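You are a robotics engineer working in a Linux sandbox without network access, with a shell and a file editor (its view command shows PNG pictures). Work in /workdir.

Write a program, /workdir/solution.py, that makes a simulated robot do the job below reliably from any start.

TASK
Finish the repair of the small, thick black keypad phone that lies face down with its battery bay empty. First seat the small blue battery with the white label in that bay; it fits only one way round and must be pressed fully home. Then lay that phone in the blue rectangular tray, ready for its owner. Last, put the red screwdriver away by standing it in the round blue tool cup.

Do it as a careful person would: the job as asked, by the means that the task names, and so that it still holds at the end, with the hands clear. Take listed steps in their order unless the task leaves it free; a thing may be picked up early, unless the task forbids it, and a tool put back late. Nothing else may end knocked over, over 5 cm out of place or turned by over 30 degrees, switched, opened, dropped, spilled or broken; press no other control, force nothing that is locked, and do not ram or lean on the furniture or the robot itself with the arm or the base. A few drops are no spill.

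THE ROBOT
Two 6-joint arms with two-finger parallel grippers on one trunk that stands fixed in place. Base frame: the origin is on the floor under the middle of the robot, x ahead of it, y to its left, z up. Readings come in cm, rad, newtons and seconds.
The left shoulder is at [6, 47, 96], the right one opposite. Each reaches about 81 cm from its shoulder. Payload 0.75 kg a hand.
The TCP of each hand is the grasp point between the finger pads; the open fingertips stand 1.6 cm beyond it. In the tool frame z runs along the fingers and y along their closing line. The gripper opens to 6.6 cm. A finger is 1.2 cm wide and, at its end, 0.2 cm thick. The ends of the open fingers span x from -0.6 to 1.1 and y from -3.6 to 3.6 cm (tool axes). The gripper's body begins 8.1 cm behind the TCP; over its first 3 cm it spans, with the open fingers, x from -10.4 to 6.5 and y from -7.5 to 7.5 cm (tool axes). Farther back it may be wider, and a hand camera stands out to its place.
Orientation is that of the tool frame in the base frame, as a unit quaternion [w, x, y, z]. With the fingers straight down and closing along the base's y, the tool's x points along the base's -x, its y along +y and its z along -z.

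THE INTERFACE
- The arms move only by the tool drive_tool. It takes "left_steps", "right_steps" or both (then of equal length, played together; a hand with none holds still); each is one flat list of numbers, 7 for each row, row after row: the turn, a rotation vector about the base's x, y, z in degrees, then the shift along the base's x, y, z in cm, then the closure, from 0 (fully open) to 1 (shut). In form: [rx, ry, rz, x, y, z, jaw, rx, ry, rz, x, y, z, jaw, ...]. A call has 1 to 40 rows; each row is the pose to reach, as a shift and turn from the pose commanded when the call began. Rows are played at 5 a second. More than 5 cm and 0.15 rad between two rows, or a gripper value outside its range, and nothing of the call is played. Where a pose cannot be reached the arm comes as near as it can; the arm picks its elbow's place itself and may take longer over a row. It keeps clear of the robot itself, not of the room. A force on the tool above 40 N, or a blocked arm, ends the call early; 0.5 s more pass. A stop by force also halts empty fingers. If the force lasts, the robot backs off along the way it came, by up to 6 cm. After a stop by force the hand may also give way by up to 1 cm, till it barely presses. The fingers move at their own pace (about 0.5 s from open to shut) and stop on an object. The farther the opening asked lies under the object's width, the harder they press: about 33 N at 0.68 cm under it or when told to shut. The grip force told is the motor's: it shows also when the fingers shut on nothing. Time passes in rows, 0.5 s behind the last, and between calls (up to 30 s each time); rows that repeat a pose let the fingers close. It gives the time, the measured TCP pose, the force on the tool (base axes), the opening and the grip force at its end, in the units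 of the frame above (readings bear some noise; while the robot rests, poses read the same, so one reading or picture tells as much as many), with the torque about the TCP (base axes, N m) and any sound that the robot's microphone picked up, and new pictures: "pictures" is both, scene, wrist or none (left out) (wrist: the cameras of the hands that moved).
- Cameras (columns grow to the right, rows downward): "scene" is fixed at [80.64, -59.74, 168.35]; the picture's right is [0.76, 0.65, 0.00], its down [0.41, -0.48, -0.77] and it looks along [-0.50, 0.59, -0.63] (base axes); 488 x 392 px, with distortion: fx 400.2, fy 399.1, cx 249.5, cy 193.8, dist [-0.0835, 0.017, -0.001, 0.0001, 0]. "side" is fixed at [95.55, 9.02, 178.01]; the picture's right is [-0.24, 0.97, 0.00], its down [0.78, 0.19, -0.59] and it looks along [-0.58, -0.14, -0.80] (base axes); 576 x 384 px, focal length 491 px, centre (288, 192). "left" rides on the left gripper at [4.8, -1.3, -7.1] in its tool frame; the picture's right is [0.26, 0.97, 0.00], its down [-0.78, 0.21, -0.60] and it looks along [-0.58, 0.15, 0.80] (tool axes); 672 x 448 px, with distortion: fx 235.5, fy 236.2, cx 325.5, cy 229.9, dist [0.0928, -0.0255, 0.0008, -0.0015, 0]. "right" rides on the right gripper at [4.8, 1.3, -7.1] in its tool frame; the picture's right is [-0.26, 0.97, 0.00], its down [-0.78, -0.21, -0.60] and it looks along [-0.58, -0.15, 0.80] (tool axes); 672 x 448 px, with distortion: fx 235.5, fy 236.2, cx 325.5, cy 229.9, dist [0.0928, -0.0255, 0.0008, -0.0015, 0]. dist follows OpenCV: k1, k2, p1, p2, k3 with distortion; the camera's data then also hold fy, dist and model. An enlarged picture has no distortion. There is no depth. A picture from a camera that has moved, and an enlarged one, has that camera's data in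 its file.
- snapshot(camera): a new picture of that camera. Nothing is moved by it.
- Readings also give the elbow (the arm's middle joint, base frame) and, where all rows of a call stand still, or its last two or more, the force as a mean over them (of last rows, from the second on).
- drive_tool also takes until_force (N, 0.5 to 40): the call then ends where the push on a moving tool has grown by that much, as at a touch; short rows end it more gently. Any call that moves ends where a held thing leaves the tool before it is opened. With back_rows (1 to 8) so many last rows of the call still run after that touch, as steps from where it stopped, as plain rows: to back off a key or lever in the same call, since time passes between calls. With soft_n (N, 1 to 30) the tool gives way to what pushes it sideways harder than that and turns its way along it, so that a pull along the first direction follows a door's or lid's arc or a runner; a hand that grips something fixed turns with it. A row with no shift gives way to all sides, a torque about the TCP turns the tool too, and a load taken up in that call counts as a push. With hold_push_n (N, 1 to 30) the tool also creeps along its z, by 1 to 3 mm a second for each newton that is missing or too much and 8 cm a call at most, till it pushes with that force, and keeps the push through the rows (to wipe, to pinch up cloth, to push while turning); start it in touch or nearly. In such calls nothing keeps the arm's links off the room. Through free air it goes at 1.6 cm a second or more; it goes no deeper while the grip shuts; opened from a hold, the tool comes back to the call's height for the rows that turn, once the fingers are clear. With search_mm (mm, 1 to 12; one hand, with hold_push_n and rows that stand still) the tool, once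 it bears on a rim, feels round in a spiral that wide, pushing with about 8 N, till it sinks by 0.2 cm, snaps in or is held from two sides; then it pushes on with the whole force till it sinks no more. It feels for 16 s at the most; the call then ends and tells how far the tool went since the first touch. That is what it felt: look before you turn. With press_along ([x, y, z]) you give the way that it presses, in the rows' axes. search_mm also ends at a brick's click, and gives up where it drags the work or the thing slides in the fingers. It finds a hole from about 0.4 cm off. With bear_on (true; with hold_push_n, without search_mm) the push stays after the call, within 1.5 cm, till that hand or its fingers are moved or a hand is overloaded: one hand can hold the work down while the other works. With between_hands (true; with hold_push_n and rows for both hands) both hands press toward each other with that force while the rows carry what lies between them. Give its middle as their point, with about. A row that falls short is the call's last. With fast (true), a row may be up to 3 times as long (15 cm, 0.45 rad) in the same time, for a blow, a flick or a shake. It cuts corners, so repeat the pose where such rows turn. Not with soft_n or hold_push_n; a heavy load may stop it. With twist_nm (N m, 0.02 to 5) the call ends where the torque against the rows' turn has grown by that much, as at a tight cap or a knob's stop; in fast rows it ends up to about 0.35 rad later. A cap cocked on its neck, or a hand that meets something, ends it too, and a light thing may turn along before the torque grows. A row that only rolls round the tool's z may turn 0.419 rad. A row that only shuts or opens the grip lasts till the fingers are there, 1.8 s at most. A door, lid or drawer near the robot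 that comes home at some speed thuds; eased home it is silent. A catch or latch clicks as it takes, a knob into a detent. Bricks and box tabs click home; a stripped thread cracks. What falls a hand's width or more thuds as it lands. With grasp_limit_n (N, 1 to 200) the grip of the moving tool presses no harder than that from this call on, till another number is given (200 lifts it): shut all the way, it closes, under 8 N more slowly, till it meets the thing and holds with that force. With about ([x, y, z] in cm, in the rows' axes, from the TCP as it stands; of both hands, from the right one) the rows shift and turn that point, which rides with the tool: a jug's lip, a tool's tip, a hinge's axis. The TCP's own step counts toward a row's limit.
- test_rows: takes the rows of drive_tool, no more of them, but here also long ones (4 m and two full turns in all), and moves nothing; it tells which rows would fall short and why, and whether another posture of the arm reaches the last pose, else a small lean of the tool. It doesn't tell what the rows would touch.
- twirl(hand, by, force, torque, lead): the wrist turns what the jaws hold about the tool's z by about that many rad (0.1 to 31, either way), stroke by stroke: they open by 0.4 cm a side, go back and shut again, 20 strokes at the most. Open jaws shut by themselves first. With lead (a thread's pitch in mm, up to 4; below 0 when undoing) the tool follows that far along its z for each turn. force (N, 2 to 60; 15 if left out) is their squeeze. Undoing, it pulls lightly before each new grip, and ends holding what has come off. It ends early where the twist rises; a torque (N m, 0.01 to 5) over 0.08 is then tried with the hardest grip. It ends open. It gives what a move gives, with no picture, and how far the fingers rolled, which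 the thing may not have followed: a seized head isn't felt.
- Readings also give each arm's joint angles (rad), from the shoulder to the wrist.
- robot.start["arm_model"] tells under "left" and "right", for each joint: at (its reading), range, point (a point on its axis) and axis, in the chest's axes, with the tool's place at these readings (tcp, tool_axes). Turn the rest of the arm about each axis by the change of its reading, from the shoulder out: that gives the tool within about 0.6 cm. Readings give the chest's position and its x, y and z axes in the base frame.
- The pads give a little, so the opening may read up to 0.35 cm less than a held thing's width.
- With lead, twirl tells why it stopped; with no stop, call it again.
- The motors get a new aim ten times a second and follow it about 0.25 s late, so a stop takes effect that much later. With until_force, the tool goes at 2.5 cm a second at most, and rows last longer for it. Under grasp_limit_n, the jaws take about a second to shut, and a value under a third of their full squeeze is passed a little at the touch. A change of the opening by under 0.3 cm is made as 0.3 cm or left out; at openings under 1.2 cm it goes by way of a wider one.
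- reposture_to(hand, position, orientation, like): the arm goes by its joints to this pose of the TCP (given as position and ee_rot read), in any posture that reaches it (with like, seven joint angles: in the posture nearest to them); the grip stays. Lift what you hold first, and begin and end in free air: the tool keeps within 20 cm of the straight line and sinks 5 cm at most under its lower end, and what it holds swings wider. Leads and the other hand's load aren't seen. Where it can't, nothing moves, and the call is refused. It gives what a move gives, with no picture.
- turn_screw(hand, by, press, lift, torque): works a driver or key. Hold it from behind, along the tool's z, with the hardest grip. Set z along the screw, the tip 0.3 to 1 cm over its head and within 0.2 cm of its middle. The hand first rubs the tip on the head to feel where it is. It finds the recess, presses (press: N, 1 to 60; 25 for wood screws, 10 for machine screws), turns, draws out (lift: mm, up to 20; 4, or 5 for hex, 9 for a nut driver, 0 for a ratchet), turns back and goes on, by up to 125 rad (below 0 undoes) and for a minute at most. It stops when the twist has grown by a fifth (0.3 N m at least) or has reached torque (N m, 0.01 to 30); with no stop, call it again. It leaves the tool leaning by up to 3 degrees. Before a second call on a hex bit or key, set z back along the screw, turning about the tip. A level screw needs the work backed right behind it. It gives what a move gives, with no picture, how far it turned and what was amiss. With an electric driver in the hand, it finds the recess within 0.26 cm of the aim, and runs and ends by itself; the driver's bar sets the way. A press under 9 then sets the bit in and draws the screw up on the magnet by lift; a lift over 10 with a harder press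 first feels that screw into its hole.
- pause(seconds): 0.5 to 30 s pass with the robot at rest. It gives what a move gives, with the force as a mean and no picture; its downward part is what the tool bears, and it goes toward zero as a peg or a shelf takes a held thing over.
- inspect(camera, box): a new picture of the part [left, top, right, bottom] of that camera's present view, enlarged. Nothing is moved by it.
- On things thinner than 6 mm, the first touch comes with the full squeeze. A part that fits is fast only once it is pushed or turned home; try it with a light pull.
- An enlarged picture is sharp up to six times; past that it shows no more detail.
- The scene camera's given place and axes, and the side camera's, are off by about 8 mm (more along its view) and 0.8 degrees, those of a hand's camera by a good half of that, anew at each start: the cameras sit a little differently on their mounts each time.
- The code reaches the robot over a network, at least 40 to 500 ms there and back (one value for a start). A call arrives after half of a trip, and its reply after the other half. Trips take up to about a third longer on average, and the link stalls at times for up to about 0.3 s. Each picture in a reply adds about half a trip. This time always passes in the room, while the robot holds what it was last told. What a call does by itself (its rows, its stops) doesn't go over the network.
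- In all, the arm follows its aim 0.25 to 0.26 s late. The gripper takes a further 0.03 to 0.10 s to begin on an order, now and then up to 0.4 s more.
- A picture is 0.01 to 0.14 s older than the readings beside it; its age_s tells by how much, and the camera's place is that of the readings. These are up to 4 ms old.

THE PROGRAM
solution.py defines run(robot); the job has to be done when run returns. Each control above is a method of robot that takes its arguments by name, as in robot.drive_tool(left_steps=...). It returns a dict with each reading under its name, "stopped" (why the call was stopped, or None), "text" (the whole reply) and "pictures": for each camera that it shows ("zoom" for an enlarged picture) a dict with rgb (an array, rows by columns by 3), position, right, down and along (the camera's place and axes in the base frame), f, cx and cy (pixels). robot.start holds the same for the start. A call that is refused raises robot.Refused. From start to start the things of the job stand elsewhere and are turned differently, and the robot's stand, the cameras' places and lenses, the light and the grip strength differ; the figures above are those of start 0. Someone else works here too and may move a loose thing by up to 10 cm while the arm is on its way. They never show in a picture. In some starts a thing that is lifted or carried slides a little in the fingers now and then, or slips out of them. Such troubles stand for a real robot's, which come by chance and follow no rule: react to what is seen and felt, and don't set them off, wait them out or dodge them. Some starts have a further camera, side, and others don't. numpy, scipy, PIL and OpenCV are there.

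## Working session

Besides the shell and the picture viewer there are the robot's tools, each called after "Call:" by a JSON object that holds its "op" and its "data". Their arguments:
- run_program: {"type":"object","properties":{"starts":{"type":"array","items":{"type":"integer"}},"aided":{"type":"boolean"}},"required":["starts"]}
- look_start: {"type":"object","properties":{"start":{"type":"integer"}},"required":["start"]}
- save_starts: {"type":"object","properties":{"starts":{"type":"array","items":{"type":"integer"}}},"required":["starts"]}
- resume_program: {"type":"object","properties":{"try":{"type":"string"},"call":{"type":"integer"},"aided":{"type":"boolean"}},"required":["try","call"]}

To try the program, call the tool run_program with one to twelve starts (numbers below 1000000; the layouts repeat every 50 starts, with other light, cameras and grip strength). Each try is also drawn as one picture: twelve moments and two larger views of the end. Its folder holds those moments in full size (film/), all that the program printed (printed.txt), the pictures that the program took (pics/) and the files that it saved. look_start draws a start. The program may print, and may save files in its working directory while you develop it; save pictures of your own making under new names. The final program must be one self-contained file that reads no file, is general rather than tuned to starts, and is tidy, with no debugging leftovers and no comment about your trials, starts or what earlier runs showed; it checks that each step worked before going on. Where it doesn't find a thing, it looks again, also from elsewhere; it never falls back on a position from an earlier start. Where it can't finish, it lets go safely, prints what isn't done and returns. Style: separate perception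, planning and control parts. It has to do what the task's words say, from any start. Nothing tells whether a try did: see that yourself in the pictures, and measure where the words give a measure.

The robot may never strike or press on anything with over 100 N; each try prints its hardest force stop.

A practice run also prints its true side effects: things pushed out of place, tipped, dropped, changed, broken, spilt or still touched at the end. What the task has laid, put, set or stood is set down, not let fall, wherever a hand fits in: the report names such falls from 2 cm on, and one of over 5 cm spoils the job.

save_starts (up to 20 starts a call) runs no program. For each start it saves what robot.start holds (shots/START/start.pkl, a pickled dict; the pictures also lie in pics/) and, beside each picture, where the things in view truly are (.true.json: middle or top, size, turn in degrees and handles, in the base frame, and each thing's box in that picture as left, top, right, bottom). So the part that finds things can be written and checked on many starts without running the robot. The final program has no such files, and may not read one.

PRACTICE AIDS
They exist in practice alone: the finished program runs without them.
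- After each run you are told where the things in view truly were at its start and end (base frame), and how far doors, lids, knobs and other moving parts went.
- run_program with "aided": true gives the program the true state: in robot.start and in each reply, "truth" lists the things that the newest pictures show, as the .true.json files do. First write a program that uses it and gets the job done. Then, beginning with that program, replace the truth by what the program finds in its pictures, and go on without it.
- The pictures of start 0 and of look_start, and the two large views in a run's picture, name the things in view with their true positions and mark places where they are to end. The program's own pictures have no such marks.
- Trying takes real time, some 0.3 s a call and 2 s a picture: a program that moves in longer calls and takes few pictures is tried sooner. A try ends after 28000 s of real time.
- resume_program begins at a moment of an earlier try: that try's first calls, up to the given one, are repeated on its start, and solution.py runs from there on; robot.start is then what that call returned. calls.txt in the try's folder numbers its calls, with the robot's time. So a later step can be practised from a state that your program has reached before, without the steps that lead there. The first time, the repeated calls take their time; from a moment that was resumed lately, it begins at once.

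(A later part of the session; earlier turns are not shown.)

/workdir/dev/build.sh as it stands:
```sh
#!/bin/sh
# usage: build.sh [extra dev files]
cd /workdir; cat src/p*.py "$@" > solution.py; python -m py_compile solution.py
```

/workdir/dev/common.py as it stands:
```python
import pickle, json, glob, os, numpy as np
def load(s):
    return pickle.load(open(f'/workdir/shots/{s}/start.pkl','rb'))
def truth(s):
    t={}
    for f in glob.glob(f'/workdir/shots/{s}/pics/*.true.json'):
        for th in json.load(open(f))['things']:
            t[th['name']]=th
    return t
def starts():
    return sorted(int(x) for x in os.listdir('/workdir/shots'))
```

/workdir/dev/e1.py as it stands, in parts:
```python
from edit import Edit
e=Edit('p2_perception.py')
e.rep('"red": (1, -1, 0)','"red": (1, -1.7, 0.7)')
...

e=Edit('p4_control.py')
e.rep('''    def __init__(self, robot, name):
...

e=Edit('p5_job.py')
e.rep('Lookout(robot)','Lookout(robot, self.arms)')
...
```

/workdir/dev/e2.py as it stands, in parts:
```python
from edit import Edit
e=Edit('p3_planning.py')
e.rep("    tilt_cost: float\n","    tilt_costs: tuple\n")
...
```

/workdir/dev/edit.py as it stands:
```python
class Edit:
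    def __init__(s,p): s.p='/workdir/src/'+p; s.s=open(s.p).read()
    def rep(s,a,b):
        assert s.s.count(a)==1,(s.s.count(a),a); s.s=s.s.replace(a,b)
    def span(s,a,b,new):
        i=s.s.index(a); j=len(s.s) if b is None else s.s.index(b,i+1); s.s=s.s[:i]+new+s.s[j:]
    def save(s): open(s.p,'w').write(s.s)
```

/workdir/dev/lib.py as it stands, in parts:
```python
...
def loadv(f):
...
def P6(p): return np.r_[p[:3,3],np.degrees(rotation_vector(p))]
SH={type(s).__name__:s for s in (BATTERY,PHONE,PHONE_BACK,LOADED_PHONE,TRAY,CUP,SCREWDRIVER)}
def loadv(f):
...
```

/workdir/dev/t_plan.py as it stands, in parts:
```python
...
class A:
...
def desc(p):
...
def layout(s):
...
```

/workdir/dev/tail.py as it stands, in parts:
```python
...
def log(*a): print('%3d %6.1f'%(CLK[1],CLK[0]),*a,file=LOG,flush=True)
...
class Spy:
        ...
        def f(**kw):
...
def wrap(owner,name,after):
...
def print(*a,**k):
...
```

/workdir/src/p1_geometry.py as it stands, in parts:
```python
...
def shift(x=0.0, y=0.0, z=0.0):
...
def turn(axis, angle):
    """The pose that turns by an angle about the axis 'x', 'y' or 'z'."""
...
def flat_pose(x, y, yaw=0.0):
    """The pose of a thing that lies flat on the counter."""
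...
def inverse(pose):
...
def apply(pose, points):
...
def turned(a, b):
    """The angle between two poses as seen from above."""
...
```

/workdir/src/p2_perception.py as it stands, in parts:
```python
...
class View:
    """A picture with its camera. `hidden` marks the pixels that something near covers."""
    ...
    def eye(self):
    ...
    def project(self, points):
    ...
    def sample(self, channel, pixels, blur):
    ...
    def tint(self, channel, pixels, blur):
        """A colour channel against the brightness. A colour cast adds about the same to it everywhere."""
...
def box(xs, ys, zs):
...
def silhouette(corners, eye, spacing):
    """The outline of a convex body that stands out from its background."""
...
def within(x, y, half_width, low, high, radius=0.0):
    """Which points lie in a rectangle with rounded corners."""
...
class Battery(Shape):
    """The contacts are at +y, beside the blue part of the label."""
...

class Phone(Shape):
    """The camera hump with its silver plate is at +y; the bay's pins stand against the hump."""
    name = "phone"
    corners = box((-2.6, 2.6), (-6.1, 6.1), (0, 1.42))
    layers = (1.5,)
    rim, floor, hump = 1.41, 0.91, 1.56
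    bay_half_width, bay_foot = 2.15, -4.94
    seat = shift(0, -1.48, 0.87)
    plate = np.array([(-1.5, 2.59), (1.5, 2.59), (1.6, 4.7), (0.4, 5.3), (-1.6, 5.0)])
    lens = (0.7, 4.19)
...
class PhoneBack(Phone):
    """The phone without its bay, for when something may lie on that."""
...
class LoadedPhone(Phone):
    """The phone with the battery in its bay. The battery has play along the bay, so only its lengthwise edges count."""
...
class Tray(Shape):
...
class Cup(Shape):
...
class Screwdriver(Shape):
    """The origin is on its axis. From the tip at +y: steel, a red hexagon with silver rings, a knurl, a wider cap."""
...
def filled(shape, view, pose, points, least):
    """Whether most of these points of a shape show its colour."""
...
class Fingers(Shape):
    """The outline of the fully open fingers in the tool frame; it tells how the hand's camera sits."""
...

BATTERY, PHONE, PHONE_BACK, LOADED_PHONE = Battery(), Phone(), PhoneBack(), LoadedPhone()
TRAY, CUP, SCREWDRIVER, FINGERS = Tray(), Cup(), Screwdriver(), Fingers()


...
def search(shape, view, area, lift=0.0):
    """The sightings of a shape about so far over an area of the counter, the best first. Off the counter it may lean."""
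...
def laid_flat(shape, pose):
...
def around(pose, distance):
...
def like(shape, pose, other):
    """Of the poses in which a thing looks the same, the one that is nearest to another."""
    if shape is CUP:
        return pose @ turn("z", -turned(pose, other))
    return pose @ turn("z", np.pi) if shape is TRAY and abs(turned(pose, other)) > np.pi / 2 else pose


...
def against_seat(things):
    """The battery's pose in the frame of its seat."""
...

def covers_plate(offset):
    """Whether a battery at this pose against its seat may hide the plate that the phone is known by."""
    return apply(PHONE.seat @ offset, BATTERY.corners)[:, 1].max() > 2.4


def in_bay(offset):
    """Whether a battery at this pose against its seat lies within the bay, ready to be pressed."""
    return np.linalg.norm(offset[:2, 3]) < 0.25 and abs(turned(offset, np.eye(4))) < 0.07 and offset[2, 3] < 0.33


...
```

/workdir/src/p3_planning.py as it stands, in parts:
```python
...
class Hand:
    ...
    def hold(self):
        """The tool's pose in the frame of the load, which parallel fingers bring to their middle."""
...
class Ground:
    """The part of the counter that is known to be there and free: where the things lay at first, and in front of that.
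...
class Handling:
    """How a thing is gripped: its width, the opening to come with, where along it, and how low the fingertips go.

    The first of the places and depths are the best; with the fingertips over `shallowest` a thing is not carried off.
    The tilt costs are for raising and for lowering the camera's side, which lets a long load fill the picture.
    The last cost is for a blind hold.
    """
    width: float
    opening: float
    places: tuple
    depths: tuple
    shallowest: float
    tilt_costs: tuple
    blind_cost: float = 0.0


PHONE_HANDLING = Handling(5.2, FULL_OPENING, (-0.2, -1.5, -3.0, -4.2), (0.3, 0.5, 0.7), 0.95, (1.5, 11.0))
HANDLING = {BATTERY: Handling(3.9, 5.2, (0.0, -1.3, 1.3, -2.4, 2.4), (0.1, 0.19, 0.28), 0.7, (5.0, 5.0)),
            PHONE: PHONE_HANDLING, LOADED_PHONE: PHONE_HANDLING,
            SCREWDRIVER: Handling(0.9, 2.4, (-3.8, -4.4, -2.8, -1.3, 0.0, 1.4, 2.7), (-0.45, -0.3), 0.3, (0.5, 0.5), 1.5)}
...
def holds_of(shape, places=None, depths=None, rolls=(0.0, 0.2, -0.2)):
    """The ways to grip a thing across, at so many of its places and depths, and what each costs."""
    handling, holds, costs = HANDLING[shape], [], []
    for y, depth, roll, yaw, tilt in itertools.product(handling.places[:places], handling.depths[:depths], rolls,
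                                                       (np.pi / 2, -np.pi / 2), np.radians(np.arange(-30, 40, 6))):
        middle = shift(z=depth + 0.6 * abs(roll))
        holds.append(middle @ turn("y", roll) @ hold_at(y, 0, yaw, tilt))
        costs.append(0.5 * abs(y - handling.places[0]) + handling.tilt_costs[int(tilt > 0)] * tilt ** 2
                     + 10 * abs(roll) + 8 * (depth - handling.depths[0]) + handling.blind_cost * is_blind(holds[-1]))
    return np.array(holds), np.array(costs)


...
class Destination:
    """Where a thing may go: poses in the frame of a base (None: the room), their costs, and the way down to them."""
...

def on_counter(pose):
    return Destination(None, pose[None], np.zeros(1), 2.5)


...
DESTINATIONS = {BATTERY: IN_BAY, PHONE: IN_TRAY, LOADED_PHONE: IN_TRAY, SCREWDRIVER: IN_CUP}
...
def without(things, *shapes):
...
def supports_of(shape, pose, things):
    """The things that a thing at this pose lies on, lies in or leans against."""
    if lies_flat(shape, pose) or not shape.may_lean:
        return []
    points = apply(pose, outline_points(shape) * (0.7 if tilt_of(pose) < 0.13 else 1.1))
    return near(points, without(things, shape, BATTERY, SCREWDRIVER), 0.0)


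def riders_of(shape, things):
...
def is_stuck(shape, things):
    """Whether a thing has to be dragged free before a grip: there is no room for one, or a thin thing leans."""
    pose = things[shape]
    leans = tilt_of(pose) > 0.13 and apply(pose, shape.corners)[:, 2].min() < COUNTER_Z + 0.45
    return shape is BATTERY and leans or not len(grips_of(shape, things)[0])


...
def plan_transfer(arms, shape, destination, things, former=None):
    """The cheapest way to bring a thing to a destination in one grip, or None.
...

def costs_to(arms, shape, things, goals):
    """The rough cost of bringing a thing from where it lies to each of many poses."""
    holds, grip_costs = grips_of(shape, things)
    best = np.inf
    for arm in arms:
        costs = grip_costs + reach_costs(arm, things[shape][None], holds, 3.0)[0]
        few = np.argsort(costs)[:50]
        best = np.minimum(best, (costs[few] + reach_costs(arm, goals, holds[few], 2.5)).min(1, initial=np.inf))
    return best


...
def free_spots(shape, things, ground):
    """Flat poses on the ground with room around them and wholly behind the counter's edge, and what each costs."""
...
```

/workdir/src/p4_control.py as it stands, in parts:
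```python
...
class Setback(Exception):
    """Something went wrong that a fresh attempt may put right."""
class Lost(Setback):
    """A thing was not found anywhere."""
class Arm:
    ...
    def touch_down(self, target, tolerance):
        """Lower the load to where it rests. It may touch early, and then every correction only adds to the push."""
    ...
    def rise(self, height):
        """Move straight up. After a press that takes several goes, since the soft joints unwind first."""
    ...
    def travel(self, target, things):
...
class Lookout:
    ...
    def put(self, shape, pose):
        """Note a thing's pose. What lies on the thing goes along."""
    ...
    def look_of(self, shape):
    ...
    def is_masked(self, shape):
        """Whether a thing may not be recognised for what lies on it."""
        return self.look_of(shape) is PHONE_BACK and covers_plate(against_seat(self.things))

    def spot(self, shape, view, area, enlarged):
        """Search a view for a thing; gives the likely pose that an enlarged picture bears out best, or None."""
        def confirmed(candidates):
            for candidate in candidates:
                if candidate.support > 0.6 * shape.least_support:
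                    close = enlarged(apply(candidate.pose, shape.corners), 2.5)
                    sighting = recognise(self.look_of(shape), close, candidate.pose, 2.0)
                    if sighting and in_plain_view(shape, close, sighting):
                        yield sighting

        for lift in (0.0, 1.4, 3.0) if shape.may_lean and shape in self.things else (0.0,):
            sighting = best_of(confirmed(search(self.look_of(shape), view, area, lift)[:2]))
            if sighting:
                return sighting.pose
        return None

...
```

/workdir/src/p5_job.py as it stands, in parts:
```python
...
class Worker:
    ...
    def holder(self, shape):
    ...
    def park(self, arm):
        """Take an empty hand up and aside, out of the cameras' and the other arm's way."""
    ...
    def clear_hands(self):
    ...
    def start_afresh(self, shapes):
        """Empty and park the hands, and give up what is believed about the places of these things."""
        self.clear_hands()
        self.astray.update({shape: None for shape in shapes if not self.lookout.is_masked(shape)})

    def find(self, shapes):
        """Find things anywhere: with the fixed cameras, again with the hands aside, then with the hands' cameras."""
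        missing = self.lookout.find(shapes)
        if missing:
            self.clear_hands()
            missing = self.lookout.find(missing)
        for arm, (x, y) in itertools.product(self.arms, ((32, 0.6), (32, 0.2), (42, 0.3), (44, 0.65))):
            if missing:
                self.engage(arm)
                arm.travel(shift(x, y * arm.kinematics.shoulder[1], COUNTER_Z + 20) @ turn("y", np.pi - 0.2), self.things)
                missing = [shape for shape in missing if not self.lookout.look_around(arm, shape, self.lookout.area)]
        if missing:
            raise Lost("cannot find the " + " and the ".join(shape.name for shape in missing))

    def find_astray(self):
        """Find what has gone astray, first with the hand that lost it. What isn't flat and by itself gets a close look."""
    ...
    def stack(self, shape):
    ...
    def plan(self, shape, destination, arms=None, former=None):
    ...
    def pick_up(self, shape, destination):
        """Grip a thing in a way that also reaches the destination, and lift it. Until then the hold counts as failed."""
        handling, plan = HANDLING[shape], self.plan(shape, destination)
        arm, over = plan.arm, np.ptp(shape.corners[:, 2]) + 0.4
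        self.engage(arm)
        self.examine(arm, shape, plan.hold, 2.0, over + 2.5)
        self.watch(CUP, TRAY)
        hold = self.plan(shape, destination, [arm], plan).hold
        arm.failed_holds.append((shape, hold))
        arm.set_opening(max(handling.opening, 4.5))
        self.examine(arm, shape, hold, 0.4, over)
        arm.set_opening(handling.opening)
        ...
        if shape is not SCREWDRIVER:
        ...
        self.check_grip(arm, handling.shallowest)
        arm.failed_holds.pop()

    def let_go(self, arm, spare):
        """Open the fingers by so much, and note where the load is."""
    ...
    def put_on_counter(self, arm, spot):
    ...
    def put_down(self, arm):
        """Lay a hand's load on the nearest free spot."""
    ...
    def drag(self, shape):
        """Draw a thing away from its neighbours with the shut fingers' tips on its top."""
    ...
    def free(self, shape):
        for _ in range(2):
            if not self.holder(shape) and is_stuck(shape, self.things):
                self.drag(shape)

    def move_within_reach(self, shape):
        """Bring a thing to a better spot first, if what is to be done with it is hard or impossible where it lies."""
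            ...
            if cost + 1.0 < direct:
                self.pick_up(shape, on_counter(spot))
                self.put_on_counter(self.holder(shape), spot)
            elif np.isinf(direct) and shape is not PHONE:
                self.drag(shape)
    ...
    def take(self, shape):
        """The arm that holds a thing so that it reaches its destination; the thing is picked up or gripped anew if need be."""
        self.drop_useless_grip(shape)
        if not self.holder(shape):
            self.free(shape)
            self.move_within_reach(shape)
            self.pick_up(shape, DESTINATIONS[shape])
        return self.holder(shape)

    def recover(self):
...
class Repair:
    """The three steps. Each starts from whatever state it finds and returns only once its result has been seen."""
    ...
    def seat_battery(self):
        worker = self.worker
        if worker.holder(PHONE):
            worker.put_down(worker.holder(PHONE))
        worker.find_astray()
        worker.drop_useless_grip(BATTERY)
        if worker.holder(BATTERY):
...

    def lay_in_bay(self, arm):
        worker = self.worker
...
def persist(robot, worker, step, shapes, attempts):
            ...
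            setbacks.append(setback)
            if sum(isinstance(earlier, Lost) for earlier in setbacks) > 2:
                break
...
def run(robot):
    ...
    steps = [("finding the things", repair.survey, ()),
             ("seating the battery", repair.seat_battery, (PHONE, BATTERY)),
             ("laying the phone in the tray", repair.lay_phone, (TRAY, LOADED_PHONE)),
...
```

View /workdir/dev/m.png

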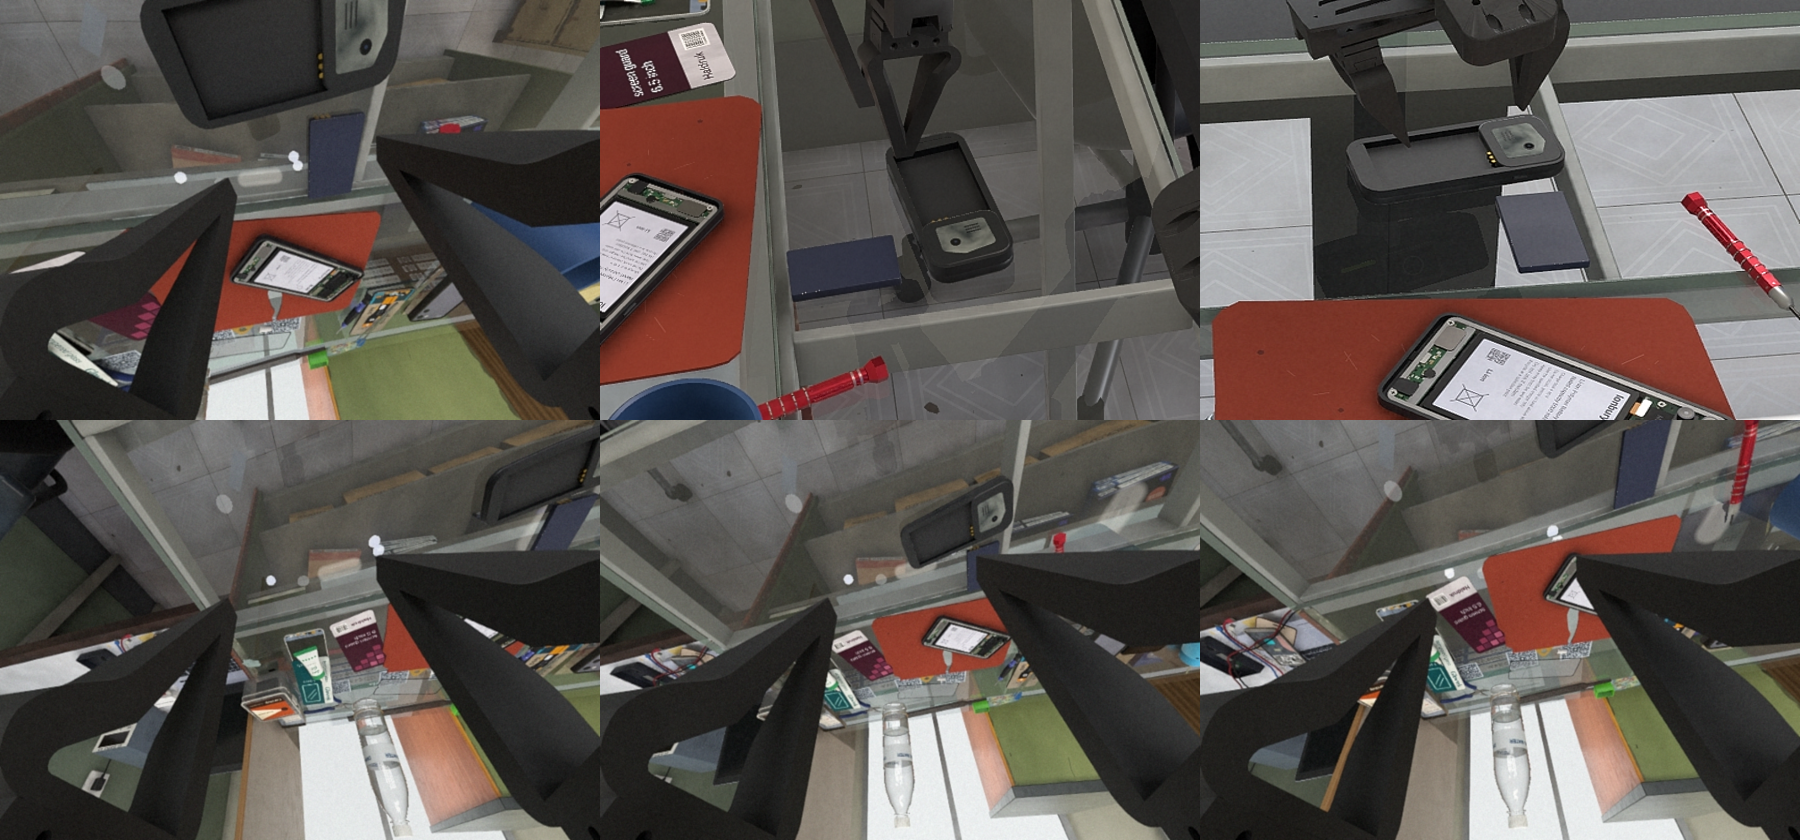

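```bash
cd /workdir/dev; cat > e.py <<'EOF'
from edit import Edit
e=Edit('p2_perception.py')
e.rep('''class Phone(Shape):
''','''class BatteryBack(Shape):
    """The battery lying on its label; its ends look alike."""
    name, corners, layers = Battery.name, Battery.corners, Battery.layers
    channel = "blue"
    yaws = np.radians(np.arange(0, 180, 8))
    contrast = 0.08
    least_support = 0.75

    def paint(self, x, y):
        return np.where(within(x, y, 3.0, -4.2, 4.2), within(x, y, 1.95, -3.2, 3.2), np.nan)

    def edges(self, eye):
        return silhouette(self.corners, eye, 0.3)

    def coloured_right(self, view, pose):
        return filled(self, view, pose, box((-1.4, 0, 1.4), (-2.6, -1.3, 0, 1.3, 2.6), self.layers), 0.15)


class Phone(Shape):
''')
e.rep('''BATTERY, PHONE, PHONE_BACK, LOADED_PHONE = Battery(), Phone(), PhoneBack(), LoadedPhone()
TRAY, CUP, SCREWDRIVER, FINGERS = Tray(), Cup(), Screwdriver(), Fingers()
''','''BATTERY, BATTERY_BACK, PHONE, PHONE_BACK, LOADED_PHONE = Battery(), BatteryBack(), Phone(), PhoneBack(), LoadedPhone()
TRAY, CUP, SCREWDRIVER, FINGERS = Tray(), Cup(), Screwdriver(), Fingers()
OTHER_SIDE = {BATTERY: BATTERY_BACK, BATTERY_BACK: BATTERY}
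''')
e.rep('if shape is TRAY and abs(turned(pose, other))','if shape in (TRAY, BATTERY_BACK) and abs(turned(pose, other))')
e.span('def covers_plate(offset):','def in_bay(offset)','''def covers_plate(shape, things):
    """Whether a thing that lies on the phone may hide the plate that the phone is known by."""
    return apply(inverse(things[PHONE]) @ things[shape], shape.corners)[:, 1].max() > 2.4


''')
e.save()
e=Edit('p3_planning.py')
e.rep('''    The last cost is for a blind hold.
''','''    The last cost is for a blind hold. The tilts are in degrees.
''')
e.rep('''    blind_cost: float = 0.0
''','''    blind_cost: float = 0.0
    tilts: range = range(-30, 40, 6)
''')
e.rep('''            PHONE: PHONE_HANDLING,''','''            BATTERY_BACK: Handling(3.9, 5.2, (-2.3,), (0.1, 0.19, 0.28), 0.7, (0.0, 0.0), 20.0, range(-36, -29, 6)),
            PHONE: PHONE_HANDLING,''')
e.rep('np.radians(np.arange(-30, 40, 6))):','np.radians(handling.tilts)):')
e.rep('''def on_counter(pose):''','''def tipping_onto(spots, costs):
    """For an overturned battery: on its end and leaning so far that it tips onto one of these spots, label up."""
    choices = np.array([(0.22, 0.8), (0.32, 1.1), (0.32, 1.8)])
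    poses = [shift(0, -2.7, drop) @ turn("x", -np.pi / 2 - lean) @ shift(y=-3.2) for lean, drop in choices]
    return Destination(None, (spots[:, None] @ poses).reshape(-1, 4, 4), (costs[:, None] + choices @ (-6, 1) + 1).ravel(), 2.5)


def on_counter(pose):''')
e.rep('without(things, shape, BATTERY, SCREWDRIVER)','without(things, shape, BATTERY, BATTERY_BACK, SCREWDRIVER)')
e.rep('return shape is BATTERY and leans or','return shape in (BATTERY, BATTERY_BACK) and leans or')
e.rep('''def costs_to(arms''','''def better_end(arms, destination, things):
    """Of an overturned battery's two like poses the one from which it gets to a destination more easily, or None."""
    poses = [things[BATTERY_BACK] @ turn("z", yaw) for yaw in (0, np.pi)]
    plans = [plan_transfer(arms, BATTERY_BACK, destination, {**things, BATTERY_BACK: pose}) for pose in poses]
    return poses[np.argmin([plan.cost if plan else np.inf for plan in plans])] if any(plans) else None


def costs_to(arms''')
e.save()
e=Edit('p4_control.py')
e.rep('return self.look_of(shape) is PHONE_BACK and covers_plate(against_seat(self.things))','return shape is PHONE and any(covers_plate(rider, self.things) for rider in riders_of(PHONE, self.things))')
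e.save()
e=Edit('p5_job.py')
e.rep('for shape in shapes if not self.lookout.is_masked(shape)})','for shape in shapes if shape in self.things and not self.lookout.is_masked(shape)})')
e.rep('''        """Find things anywhere: with the fixed cameras, again with the hands aside, then with the hands' cameras."""
''','''        """Find things anywhere: with the fixed cameras, again with the hands aside, then with the hands' cameras.

        A battery that has gone astray and isn't found is next looked for with its other side up.
        """
''')
e.rep('''        if missing:
            raise Lost(''','''        for shape in missing:
            if shape in OTHER_SIDE and shape in self.astray:
                self.lookout.put(OTHER_SIDE[shape], self.lookout.take(shape))
                self.astray[OTHER_SIDE[shape]] = self.astray.pop(shape)
        if missing:
            raise Lost(''')
e.rep('''        if worker.holder(PHONE):
            worker.put_down(worker.holder(PHONE))
        worker.find_astray()
''','''        if worker.holder(PHONE) or worker.holder(BATTERY_BACK):
            worker.clear_hands()
        worker.find_astray()
        if BATTERY_BACK in self.things:
            self.turn_battery_over()
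''')
e.rep('''    def lay_in_bay(self, arm):''','''    def turn_battery_over(self):
        """Stand a battery that has fallen on its label on end, and let it tip onto its back."""
        worker = self.worker
        worker.free(BATTERY_BACK)
        destination = tipping_onto(*free_spots(BATTERY_BACK, self.things, worker.ground))
        pose = better_end(worker.arms, destination, self.things)
        if pose is None:
            worker.drag(BATTERY_BACK)
            raise Setback("no grip turns the battery over")
        self.things[BATTERY_BACK] = pose
        arm = worker.pick_up(BATTERY_BACK, destination)
        tool = worker.plan(BATTERY_BACK, destination).goal @ inverse(arm.hand.grip)
        arm.travel(shift(z=destination.rise) @ tool, self.things)
        arm.touch_down(tool, 0.4)
        worker.let_go(arm, 2.5)
        self.lookout.put(BATTERY, laid_flat(BATTERY, self.lookout.take(BATTERY_BACK)))
        worker.astray[BATTERY] = None
        arm.rise(5.0)
        worker.park(arm)
        worker.find_astray()

    def lay_in_bay(self, arm):''')
e.rep('''and lift it. Until then the hold counts as failed."""''','''and lift it; gives the arm.

        Until then the hold counts as failed.
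        """''')
e.rep('''        arm.failed_holds.pop()
''','''        arm.failed_holds.pop()
        return arm
''')
e.rep('''                self.pick_up(shape, on_counter(spot))
                self.put_on_counter(self.holder(shape), spot)
''','''                self.put_on_counter(self.pick_up(shape, on_counter(spot)), spot)
''')
e.rep('''        if not self.holder(shape):
            self.free(shape)
            self.move_within_reach(shape)
            self.pick_up(shape, DESTINATIONS[shape])
        return self.holder(shape)
''','''        if self.holder(shape):
            return self.holder(shape)
        self.free(shape)
        self.move_within_reach(shape)
        return self.pick_up(shape, DESTINATIONS[shape])
''')
e.rep("if not self.holder(shape) and is_stuck(shape, self.things):","if is_stuck(shape, self.things):")
e.rep("for earlier in setbacks) > 2:","for earlier in setbacks) > 3:")
e.rep("repair.seat_battery, (PHONE, BATTERY)),","repair.seat_battery, (PHONE, BATTERY, BATTERY_BACK)),")
e.save()
EOF
python e.py; sed -i 's/for s in (BATTERY,PHONE,PHONE_BACK/for s in (BATTERY,BATTERY_BACK,PHONE,PHONE_BACK/' lib.py; cat t_plan.py | head -40
cat > t_back.py <<'EOF'
from lib import *
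from PIL import Image
R='/workdir/runs/042_start423/pics/'
def pic(f):
    d=json.load(open(f[:-4]+'.json')); d['rgb']=np.array(Image.open(f).convert('RGB')); return d
ims=[]
for n in ('071_right','072_zoom','073_zoom','074_side','075_scene','088_side','089_scene','121_right'):
    V=View(pic(R+n+'.png')); t=time.time()
    s=search(BATTERY_BACK,V,(22,72,-44,48))
    print(n,[(P6(x.pose)[[0,1,2,5]],round(x.support,2),round(x.seen,2),round(x.match,2)) for x in s[:3]],'%.1f'%(time.time()-t))
EOF
python t_back.py
```

```text
from lib import *
from common import *
class A:
    def __init__(s,start,side): s.side=side; s.kinematics=Kinematics(start,side); s.hand=Hand(); s.failed_holds=[]
    def strain(s,p,slack=1.0): return s.kinematics.strain(p,slack)
def desc(p):
    if p is None: return 'none'
    h=p.hold; tip=apply(h,FINGERTIP); tilt=-np.degrees(np.arcsin(h[2,0]))
    return '%s %.1f y%.1f t%.0f'%(p.arm.side[0],p.cost,tip[1],tilt)
def layout(s):
    t=truth(s); T={sh:true_pose(t,sh) for sh in (BATTERY,PHONE,TRAY,CUP,SCREWDRIVER)}
    if T[BATTERY] is None: T[BATTERY]=flat_pose(49,-13,-np.pi/2)
    return T
if __name__=='__main__':
  d=load(0); arms=[A(d,x) for x in ('left','right')]
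  for s in range(int(sys.argv[1]),int(sys.argv[2])):
    T=layout(s); t0=time.time()
    ground=Ground(T)
    out='%d: '%s
    direct=onward_cost(arms,PHONE,T); spot,c=plan_detour(arms,PHONE,T,ground)
    out+='direct %.1f detour %.1f '%(direct,c)
    if c+1<direct:
        out+='[%s to (%.0f,%.0f,%.0f)] '%(desc(plan_transfer(arms,PHONE,on_counter(spot),T)),*spot[:2,3],np.degrees(yaw_of(spot))); T[PHONE]=spot
    out+='bat[%s] pho[%s] '%(desc(plan_transfer(arms,BATTERY,IN_BAY,T)),desc(plan_transfer(arms,PHONE,IN_TRAY,T)))
    T=without(T,PHONE,BATTERY)
    direct=onward_cost(arms,SCREWDRIVER,T); spot,c=plan_detour(arms,SCREWDRIVER,T,ground)
    out+='| direct %.1f detour %.1f '%(direct,c)
    if c+1.5<direct:
        out+='[%s to (%.0f,%.0f,%.0f)] '%(desc(plan_transfer(arms,SCREWDRIVER,on_counter(spot),T)),*spot[:2,3],np.degrees(yaw_of(spot))); T[SCREWDRIVER]=spot
    p=plan_transfer(arms,SCREWDRIVER,IN_CUP,T)
    out+='scr[%s]'%desc(p)
    if p: out+=' tool %.0f'%np.degrees(np.arccos(-(p.goal@p.hold)[2,2]))
    print(out,'%.0fs'%(time.time()-t0),flush=True)
071_right [(array([44.91,  1.74, 89.58, 96.92]), 0.94, np.float64(1.0), 0.8), (array([ 62.49,  44.55,  90.21, 149.89]), 0.49, np.float64(1.0), 0.5), (array([ 56.36,  33.71,  89.94, 151.23]), 0.36, np.float64(1.0), 0.54)] 0.2
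072_zoom [(array([45.5 ,  0.6 , 89.44, 91.91]), 0.97, np.float64(1.0), 0.74), (array([54.42, 10.4 , 89.98, 54.92]), 0.29, np.float64(0.58), 0.76), (array([ 54.49,  10.33,  90.03, 104.17]), 0.31, np.float64(0.59), 0.75)] 0.2
073_zoom [] 0.2
074_side [(array([45.51,  0.75, 89.63, 92.72]), 1.0, np.float64(1.0), 0.73), (array([ 70.75, -34.1 ,  90.19,  82.41]), 0.75, np.float64(1.0), 0.58), (array([ 71.57, -34.45,  90.09,  78.7 ]), 0.56, np.float64(1.0), 0.57)] 0.3
075_scene [(array([ 62.73, -34.17,  89.91,  84.55]), 0.5, np.float64(1.0), 0.56), (array([ 36.06,  26.23,  90.06, 157.49]), 0.5, np.float64(1.0), 0.54), (array([ 54.28,  18.92,  90.  , 136.45]), 0.31, np.float64(1.0), 0.58)] 0.3
088_side [(array([45.48,  0.79, 89.61, 91.09]), 0.97, np.float64(1.0), 0.73), (array([ 70.75, -34.11,  90.18,  83.03]), 0.75, np.float64(1.0), 0.58), (array([ 72.12, -34.46,  90.15,  80.28]), 0.65, np.float64(1.0), 0.58)] 0.3
089_scene [(array([ 62.73, -34.17,  89.91,  84.75]), 0.51, np.float64(1.0), 0.57), (array([ 36.07,  26.23,  90.05, 157.45]), 0.5, np.float64(1.0), 0.54), (array([ 62.9 , -34.85,  89.96, 107.81]), 0.4, np.float64(1.0), 0.56)] 0.3
121_right [(array([ 71.44,  45.82,  89.98, 136.54]), 0.55, np.float64(0.53), 0.64), (array([ 69.1 ,  43.81,  90.02, 129.2 ]), 0.49, np.float64(0.55), 0.63), (array([ 72.31, -29.28,  90.18,  89.05]), 0.47, np.float64(1.0), 0.56)] 0.2
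```

```bash
cd /workdir/dev; cat > t_back2.py <<'EOF'
from lib import *
from PIL import Image
import common
R='/workdir/runs/042_start423/pics/'
def pic(f):
    d=json.load(open(f[:-4]+'.json')); d['rgb']=np.array(Image.open(f).convert('RGB')); return d
BATTERY_BACK.coloured_right=lambda v,p:True
for n in ('071_right','072_zoom','073_zoom','074_side','075_scene'):
    V=View(pic(R+n+'.png')); t=time.time()
    s=search(BATTERY_BACK,V,(38,52,-6,8))
    for x in s[:1]:
        px=V.project(apply(x.pose,box((-1.4, 0, 1.4), (-2.6, -1.3, 0, 1.3, 2.6), [0.5])))
        po=V.project(apply(x.pose,box((-2.8,2.8), (-2.6, -1.3, 0, 1.3, 2.6), [0.5])))
        print(n,P6(x.pose)[[0,1,2,5]],round(x.support,2),round(x.match,2),np.median(V.tint('blue',px[None],0.5)).round(2),np.median(V.sample('light',px[None],0.5)).round(),V.tint('blue',po[None],0.5).round(2))
# blue part of label in many runs
vals=[]
for f in sorted(glob.glob('/workdir/runs/04[12]*/v0[0-2]*_Batter.pkl')):
    v,it=loadv(f); p=it[0][1]
    px=v.project(apply(p,box((-1.87,1.87),(0.8,1.5,2.2,-1,-2),[0.5]))); px2=v.project(apply(p,box((-1.5,-0.5,0.5,1.5),(0.65,2.6),[0.5])))
    vals.append((f.split('/')[-2],v.eye[2]>130,np.median(v.tint('blue',px2[None],0.5))))
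for fixed in (True,False):
    a=np.array([x[2] for x in vals if x[1]==fixed]); print(fixed,len(a),np.percentile(a,[0,5,25,50,75,100]))
EOF
python t_back2.py
```

```text
071_right [44.91  1.74 89.58 96.92] 0.94 0.79 0.26 55.0 [[-0.01 -0.02  0.03 -0.01 -0.04 -0.04 -0.02 -0.03 -0.05 -0.05]]
072_zoom [45.5   0.65 89.47 91.94] 0.97 0.74 0.23 54.0 [[-0.04 -0.04 -0.04 -0.03 -0.05 -0.04 -0.02 -0.01 -0.    0.01]]
074_side [45.51  0.75 89.63 92.72] 1.0 0.73 0.23 57.0 [[-0.04 -0.04 -0.03 -0.03 -0.05  0.   -0.01  0.03  0.04  0.07]]
True 26 [0.23 0.24 0.31 0.39 0.44 0.53]
False 135 [0.18 0.29 0.37 0.41 0.43 0.54]
```

```bash
cd /workdir/dev; cat > t_back2.py <<'EOF'
from lib import *
from PIL import Image
R='/workdir/runs/042_start423/pics/'
def pic(f):
    d=json.load(open(f[:-4]+'.json')); d['rgb']=np.array(Image.open(f).convert('RGB')); return d
p=flat_pose(45.3,0.9,np.radians(93))
ims=[]
for n in ('071_right','072_zoom','073_zoom','075_scene'):
    V=View(pic(R+n+'.png'))
    px=V.project(apply(p,box((-1,0,1), (-2, -1.3, 0, 1.3, 2), [0.5])))
    print(n,np.median(V.tint('blue',px[None],0.5)),[np.median(V.rgb[px[:,1].astype(int),px[:,0].astype(int),c]) for c in range(3)])
    yy,xx=np.mgrid[:V.size[1],:V.size[0]]
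    t=V.tint('blue',np.stack([xx,yy],-1),1.5)
    ims.append(cv2.resize(np.repeat(np.uint8(np.clip(128+400*t,0,255))[...,None],3,2),(600,440)))
Image.fromarray(np.vstack([np.hstack(ims[:2]),np.hstack(ims[2:])])).save('m.png')
EOF
python t_back2.py
```

```text
071_right 0.26302707 [np.float32(52.0), np.float32(55.0), np.float32(70.0)]
072_zoom 0.23840596 [np.float32(50.0), np.float32(52.0), np.float32(66.0)]
073_zoom 0.0862178 [np.float32(92.0), np.float32(92.0), np.float32(101.0)]
075_scene 0.09147819 [np.float32(93.0), np.float32(93.0), np.float32(103.0)]
```

View /workdir/dev/m.png

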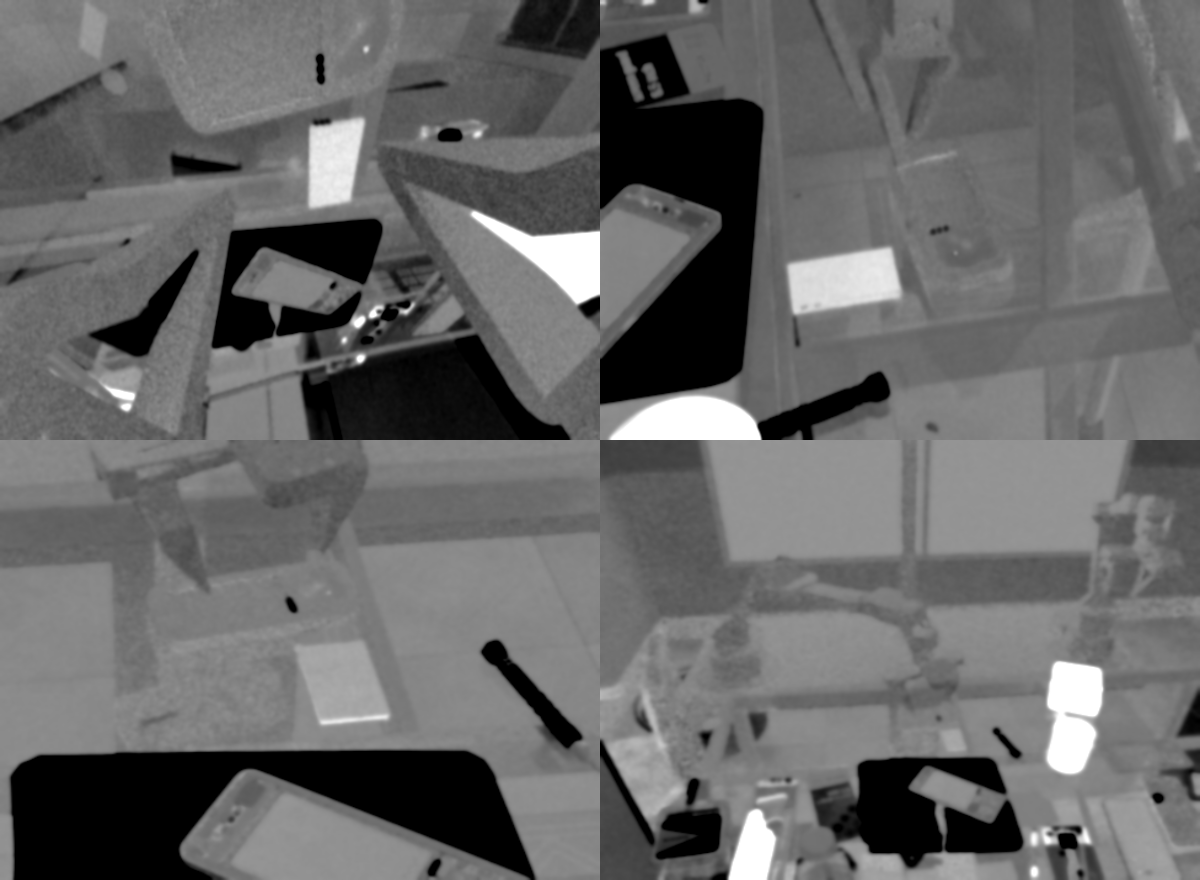

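```bash
cd /workdir/dev; cat common.py | head -20; cat > t_back.py <<'EOF'
from lib import *
from PIL import Image
import common
R='/workdir/runs/042_start423/pics/'
def pic(f):
    d=json.load(open(f[:-4]+'.json')); d['rgb']=np.array(Image.open(f).convert('RGB')); return d
BATTERY_BACK.contrast=float(sys.argv[1]); BATTERY_BACK.least_match=float(sys.argv[2])
BATTERY_BACK.coloured_right=lambda view,pose:filled(BATTERY_BACK, view, pose, box((-1.4, 0, 1.4), (-2.6, -1.3, 0, 1.3, 2.6), [0.5]), 0.05)
for n in ('071_right','072_zoom','073_zoom','074_side','075_scene','101_left','105_left','108_left','112_left','117_right','121_right','128_right','131_right'):
    V=View(pic(R+n+'.png')); t=time.time()
    s=search(BATTERY_BACK,V,(30,58,-14,14))
    print(n,[(P6(x.pose)[[0,1,2,5]].round(1).tolist(),round(x.support,2),round(float(x.seen),2),round(x.match,2)) for x in s[:2]])
out=[]
for s in range(50):
    d=common.load(s)
    for c in ('scene','side'):
        r=search(BATTERY_BACK,View(d['pictures'][c]),(24,58,-36,40))
        if r: out.append((round(r[0].support,2),s,c,P6(r[0].pose)[:2].round().tolist()))
print(sorted(out)[::-1][:12])
EOF
python t_back.py 0.04 0.25
```

```text
import pickle, json, glob, os, numpy as np
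def load(s):
    return pickle.load(open(f'/workdir/shots/{s}/start.pkl','rb'))
def truth(s):
    t={}
    for f in glob.glob(f'/workdir/shots/{s}/pics/*.true.json'):
        for th in json.load(open(f))['things']:
            t[th['name']]=th
    return t
def starts():
    return sorted(int(x) for x in os.listdir('/workdir/shots'))
071_right [([44.9, 1.7, 89.6, 96.9], 0.94, 1.0, 0.79)]
072_zoom [([45.5, 0.6, 89.5, 91.9], 0.99, 1.0, 0.74), ([54.4, 10.2, 90.0, 103.7], 0.33, 0.59, 0.75)]
073_zoom [([43.8, 0.6, 88.9, 92.0], 0.86, 1.0, 0.43)]
074_side [([45.5, 0.7, 89.6, 92.8], 0.99, 1.0, 0.73), ([57.0, 13.7, 90.0, 9.1], 0.36, 1.0, 0.48)]
075_scene [([44.8, 0.4, 89.8, 90.0], 0.61, 1.0, 0.39)]
101_left [([43.6, 4.2, 89.9, 83.8], 0.26, 1.0, 0.61)]
105_left []
108_left [([47.1, 1.8, 88.5, 88.6], 0.97, 1.0, 0.74)]
112_left []
117_right [([40.4, 0.8, 90.2, 94.4], 0.45, 0.89, 0.65)]
121_right []
128_right [([43.7, 1.9, 88.7, 97.2], 0.95, 0.82, 0.8)]
131_right []
[(0.89, 4, 'side', [24.0, 21.0]), (0.74, 22, 'scene', [26.0, 18.0]), (0.71, 16, 'scene', [36.0, 22.0]), (0.69, 33, 'side', [24.0, 22.0]), (0.68, 5, 'side', [29.0, 28.0]), (0.65, 40, 'scene', [37.0, 18.0]), (0.64, 34, 'side', [27.0, 14.0]), (0.64, 22, 'side', [28.0, 13.0]), (0.61, 41, 'side', [42.0, 30.0]), (0.61, 38, 'scene', [30.0, 30.0]), (0.61, 3, 'side', [35.0, 36.0]), (0.6, 47, 'scene', [44.0, 23.0])]
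```

```bash
cd /workdir/dev; cat > e.py <<'EOF'
from edit import Edit
e=Edit('p2_perception.py')
e.rep('''    contrast = 0.08
    least_support = 0.75
''','''    contrast = 0.04
    least_match, least_support = 0.3, 0.8
''')
e.rep('''        return filled(self, view, pose, box((-1.4, 0, 1.4), (-2.6, -1.3, 0, 1.3, 2.6), self.layers), 0.15)
''','''        return filled(self, view, pose, box((-1.4, 0, 1.4), (-2.6, -1.3, 0, 1.3, 2.6), self.layers), 0.05)
''')
e.save()
e=Edit('p4_control.py')
e.rep('''        for lift in (0.0, 1.4, 3.0) if shape.may_lean''','''        if shape is BATTERY_BACK:
            area = around(self.things[shape], 15)
        for lift in (0.0, 1.4, 3.0) if shape.may_lean''')
e.rep('''bears out best, or None."""
        def confirmed''','''bears out best, or None.

        A battery's plain back is too like other things to be looked for far from where the battery was.
        """
        def confirmed''')
e.save()
EOF
python e.py; cat cuponly.py; cat > flip.py <<'EOF'

class _Fake(Battery):
    flip=False
    def edges(s,eye):
        if not s.flip: return Battery.edges(s,eye)
        e=Battery.edges(s,eye*(-1,-1,1)).copy(); e[:,[0,1,3,4]]*=-1; return e
    def paint(s,x,y):
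        f=-1 if s.flip else 1
        return Battery.paint(s,f*x,f*y)
    def coloured_right(s,v,p): return True
_Fake.__name__='Battery'
def _be(r,arms,d,things):
    if r is not None and abs(turned(r,things[BATTERY_BACK]))>1.5: _Fake.flip=not _Fake.flip
    log('END',None if r is None else P6(r))
wrap(None,'better_end',_be)
def _lg(r,*a): BATTERY_BACK.__class__=BatteryBack
wrap(Worker,'let_go',_lg)
_survey=Repair.survey
def _s2(s):
    _survey(s)
    BATTERY_BACK.__class__=_Fake
    s.lookout.put(BATTERY_BACK,s.lookout.take(BATTERY))
Repair.survey=_s2
Repair.lay_phone=lambda s:None
Repair.stand_screwdriver=lambda s:None
EOF
cat > t_flip.py <<'EOF'
from t_plan import *
d=load(0); arms=[A(d,x) for x in ('left','right')]
for s in range(0,50,2):
    T=layout(s); t0=time.time(); ground=Ground(T); T[BATTERY_BACK]=T.pop(BATTERY)
    D=tipping_onto(*free_spots(BATTERY_BACK,T,ground))
    p=better_end(arms,D,T)
    if p is None: print(s,'none',len(D.poses),is_stuck(BATTERY_BACK,T)); continue
    T[BATTERY_BACK]=p; pl=plan_transfer(arms,BATTERY_BACK,D,T); tool=pl.goal@pl.hold
    print(s,len(D.poses),desc(pl),P6(p)[[0,1,5]],'goal',pl.goal[:3,3],'zdir',pl.goal[:3,2],'tool dir',tool[:3,2],'%.1fs'%(time.time()-t0))
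EOF
python t_flip.py
```

```text
import json
def _hover(worker,arm):
    lo=worker.lookout; held=arm.pose@arm.hand.grip; rec={'side':arm.side,'held':held,'tool':arm.pose,'reading':arm.reading,'cup':worker.things[CUP].copy(),'views':[],'opening':arm.hand.opening,'first':FIRST.get('cup'),'sights':list(SIGHTS)}
    for cam in lo.cameras:
        area=around(worker.things[CUP],13); pose=lo.locate(cam,CUP,cam.view_of(area),area)
        load,arm.hand.load=arm.hand.load,None
        v=cam.view(np.vstack([apply(held,SCREWDRIVER.corners),apply(worker.things[CUP],CUP.corners)]),4.0); arm.hand.load=load
        rec['views'].append((cam.name,keep(v,[(SCREWDRIVER,held),(CUP,pose if pose is not None else worker.things[CUP])],'hover'),pose,cam.offset,cam.seen.get(CUP)))
    rec['truth']=dict(TRUTH); pickle.dump(rec,open('hover%d.pk'%COUNT[0],'wb'))
FIRST={}; SIGHTS=[]
_acc=Lookout.accept
def _accept(l,arm,shape,seen):
    if shape is CUP: FIRST.setdefault('cup',l.things[CUP].copy())
    _acc(l,arm,shape,seen)
    if shape is CUP: SIGHTS.append((arm.pose,l.things[CUP].copy()))
Lookout.accept=_accept
_settle=Arm.settle
def _s(arm,t,tol=0.1,goes=4):
    _settle(arm,t,tol,goes)
    if tol==0.5 and arm.hand.load is SCREWDRIVER: _hover(W[0],arm)
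Arm.settle=_s
W=[]
def _run(robot):
    repair=Repair(robot); w=repair.worker; W.append(w)
    for step,shapes in ((repair.survey,()),(lambda:w.visit(PHONE),(PHONE,)),(repair.stand_screwdriver,(CUP,SCREWDRIVER))):
        if persist(robot,w,step,shapes,6): print('FAILED'); break
    else: print('Done')
0 2544 r 2.0 y-2.3 t-30 [ 44. -13. -90.] goal [44.5  -4.35 93.92] zdir [-0.   -0.98 -0.22] tool dir [ 0.    0.95 -0.3 ] 0.3s
2 1182 r 2.0 y-2.3 t-30 [ 44. -23. -90.] goal [ 44.5  -16.35  93.92] zdir [-0.   -0.98 -0.22] tool dir [ 0.    0.95 -0.3 ] 0.2s
4 2820 r 2.0 y-2.3 t-30 [ 44. -18. -90.] goal [42.7  -3.35 93.92] zdir [-0.   -0.98 -0.22] tool dir [ 0.    0.95 -0.3 ] 0.3s
6 2376 r 2.0 y-2.3 t-30 [ 49. -13. -90.] goal [37.98  1.58 93.92] zdir [ 0.25 -0.94 -0.22] tool dir [-0.25  0.92 -0.3 ] 0.3s
8 2910 r 2.0 y-2.3 t-30 [ 44. -18. -90.] goal [46.5   0.65 93.92] zdir [-0.   -0.98 -0.22] tool dir [ 0.    0.95 -0.3 ] 0.3s
10 1092 r 3.1 y-2.3 t-30 [ 49. -18. -90.] goal [47.98 -7.42 93.92] zdir [ 0.25 -0.94 -0.22] tool dir [-0.25  0.92 -0.3 ] 0.3s
12 3654 r 2.0 y-2.3 t-30 [ 49. -23. -90.] goal [ 49.02 -16.42  93.92] zdir [-0.25 -0.94 -0.22] tool dir [ 0.25  0.92 -0.3 ] 0.4s
14 600 r 2.1 y-2.3 t-30 [ 44. -18. -90.] goal [ 43.5  -13.62  93.92] zdir [ 0.49 -0.85 -0.22] tool dir [-0.48  0.83 -0.3 ] 0.3s
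16 1212 r 2.0 y-2.3 t-30 [ 44. -18. -90.] goal [41.8  -9.35 93.92] zdir [-0.   -0.98 -0.22] tool dir [ 0.    0.95 -0.3 ] 0.3s
18 2586 r 2.0 y-2.3 t-30 [ 44. -18. -90.] goal [ 34.5  -11.62  93.92] zdir [ 0.49 -0.85 -0.22] tool dir [-0.48  0.83 -0.3 ] 0.3s
20 2316 r 2.0 y-2.3 t-30 [ 44. -18. -90.] goal [42.5   2.65 93.92] zdir [-0.   -0.98 -0.22] tool dir [ 0.    0.95 -0.3 ] 0.3s
22 2550 r 2.0 y-2.3 t-30 [ 49. -23. -90.] goal [ 35.5  -16.62  93.92] zdir [ 0.49 -0.85 -0.22] tool dir [-0.48  0.83 -0.3 ] 0.3s
24 2976 r 2.3 y-2.3 t-30 [ 44. -18. -90.] goal [39.8  10.65 93.92] zdir [-0.   -0.98 -0.22] tool dir [ 0.    0.95 -0.3 ] 0.3s
26 732 r 2.1 y-2.3 t-30 [ 44. -18. -90.] goal [ 43.5  -13.62  93.92] zdir [ 0.49 -0.85 -0.22] tool dir [-0.48  0.83 -0.3 ] 0.2s
28 2910 r 2.0 y-2.3 t-30 [ 44. -18. -90.] goal [41.9   2.65 93.92] zdir [-0.   -0.98 -0.22] tool dir [ 0.    0.95 -0.3 ] 0.3s
30 2142 r 2.0 y-2.3 t-30 [ 44. -18. -90.] goal [46.5  -1.35 93.92] zdir [-0.   -0.98 -0.22] tool dir [ 0.    0.95 -0.3 ] 0.3s
32 1794 r 2.0 y-2.3 t-30 [ 49. -18. -90.] goal [51.02 -9.42 93.92] zdir [-0.25 -0.94 -0.22] tool dir [ 0.25  0.92 -0.3 ] 0.3s
34 1020 r 2.0 y-2.3 t-30 [ 44. -13. -90.] goal [43.1  -6.35 93.92] zdir [-0.   -0.98 -0.22] tool dir [ 0.    0.95 -0.3 ] 0.3s
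36 3438 r 2.2 y-2.3 t-30 [ 49. -18. -90.] goal [35.5  -9.62 93.92] zdir [ 0.49 -0.85 -0.22] tool dir [-0.48  0.83 -0.3 ] 0.3s
38 564 r 2.0 y-2.3 t-30 [ 44. -13. -90.] goal [44.5  -4.35 93.92] zdir [-0.   -0.98 -0.22] tool dir [ 0.    0.95 -0.3 ] 0.2s
40 4752 r 2.0 y-2.3 t-30 [ 49. -18. -90.] goal [35.98 -1.42 93.92] zdir [ 0.25 -0.94 -0.22] tool dir [-0.25  0.92 -0.3 ] 0.4s
42 2130 r 2.0 y-2.3 t-30 [ 44. -28. -90.] goal [ 37.1  -19.35  93.92] zdir [-0.   -0.98 -0.22] tool dir [ 0.    0.95 -0.3 ] 0.3s
44 1638 r 2.0 y-2.3 t-30 [ 44. -18. -90.] goal [42.5  -9.35 93.92] zdir [-0.   -0.98 -0.22] tool dir [ 0.    0.95 -0.3 ] 0.3s
46 1956 r 2.0 y-2.3 t-30 [ 44. -13. -90.] goal [43.7   3.65 93.92] zdir [-0.   -0.98 -0.22] tool dir [ 0.    0.95 -0.3 ] 0.3s
48 3054 r 2.3 y-2.3 t-30 [ 44. -18. -90.] goal [40.5   8.65 93.92] zdir [-0.   -0.98 -0.22] tool dir [ 0.    0.95 -0.3 ] 0.4s
```

```bash
cd /workdir; dev/build.sh dev/tail.py dev/flip.py
```

```text
(no output)
```

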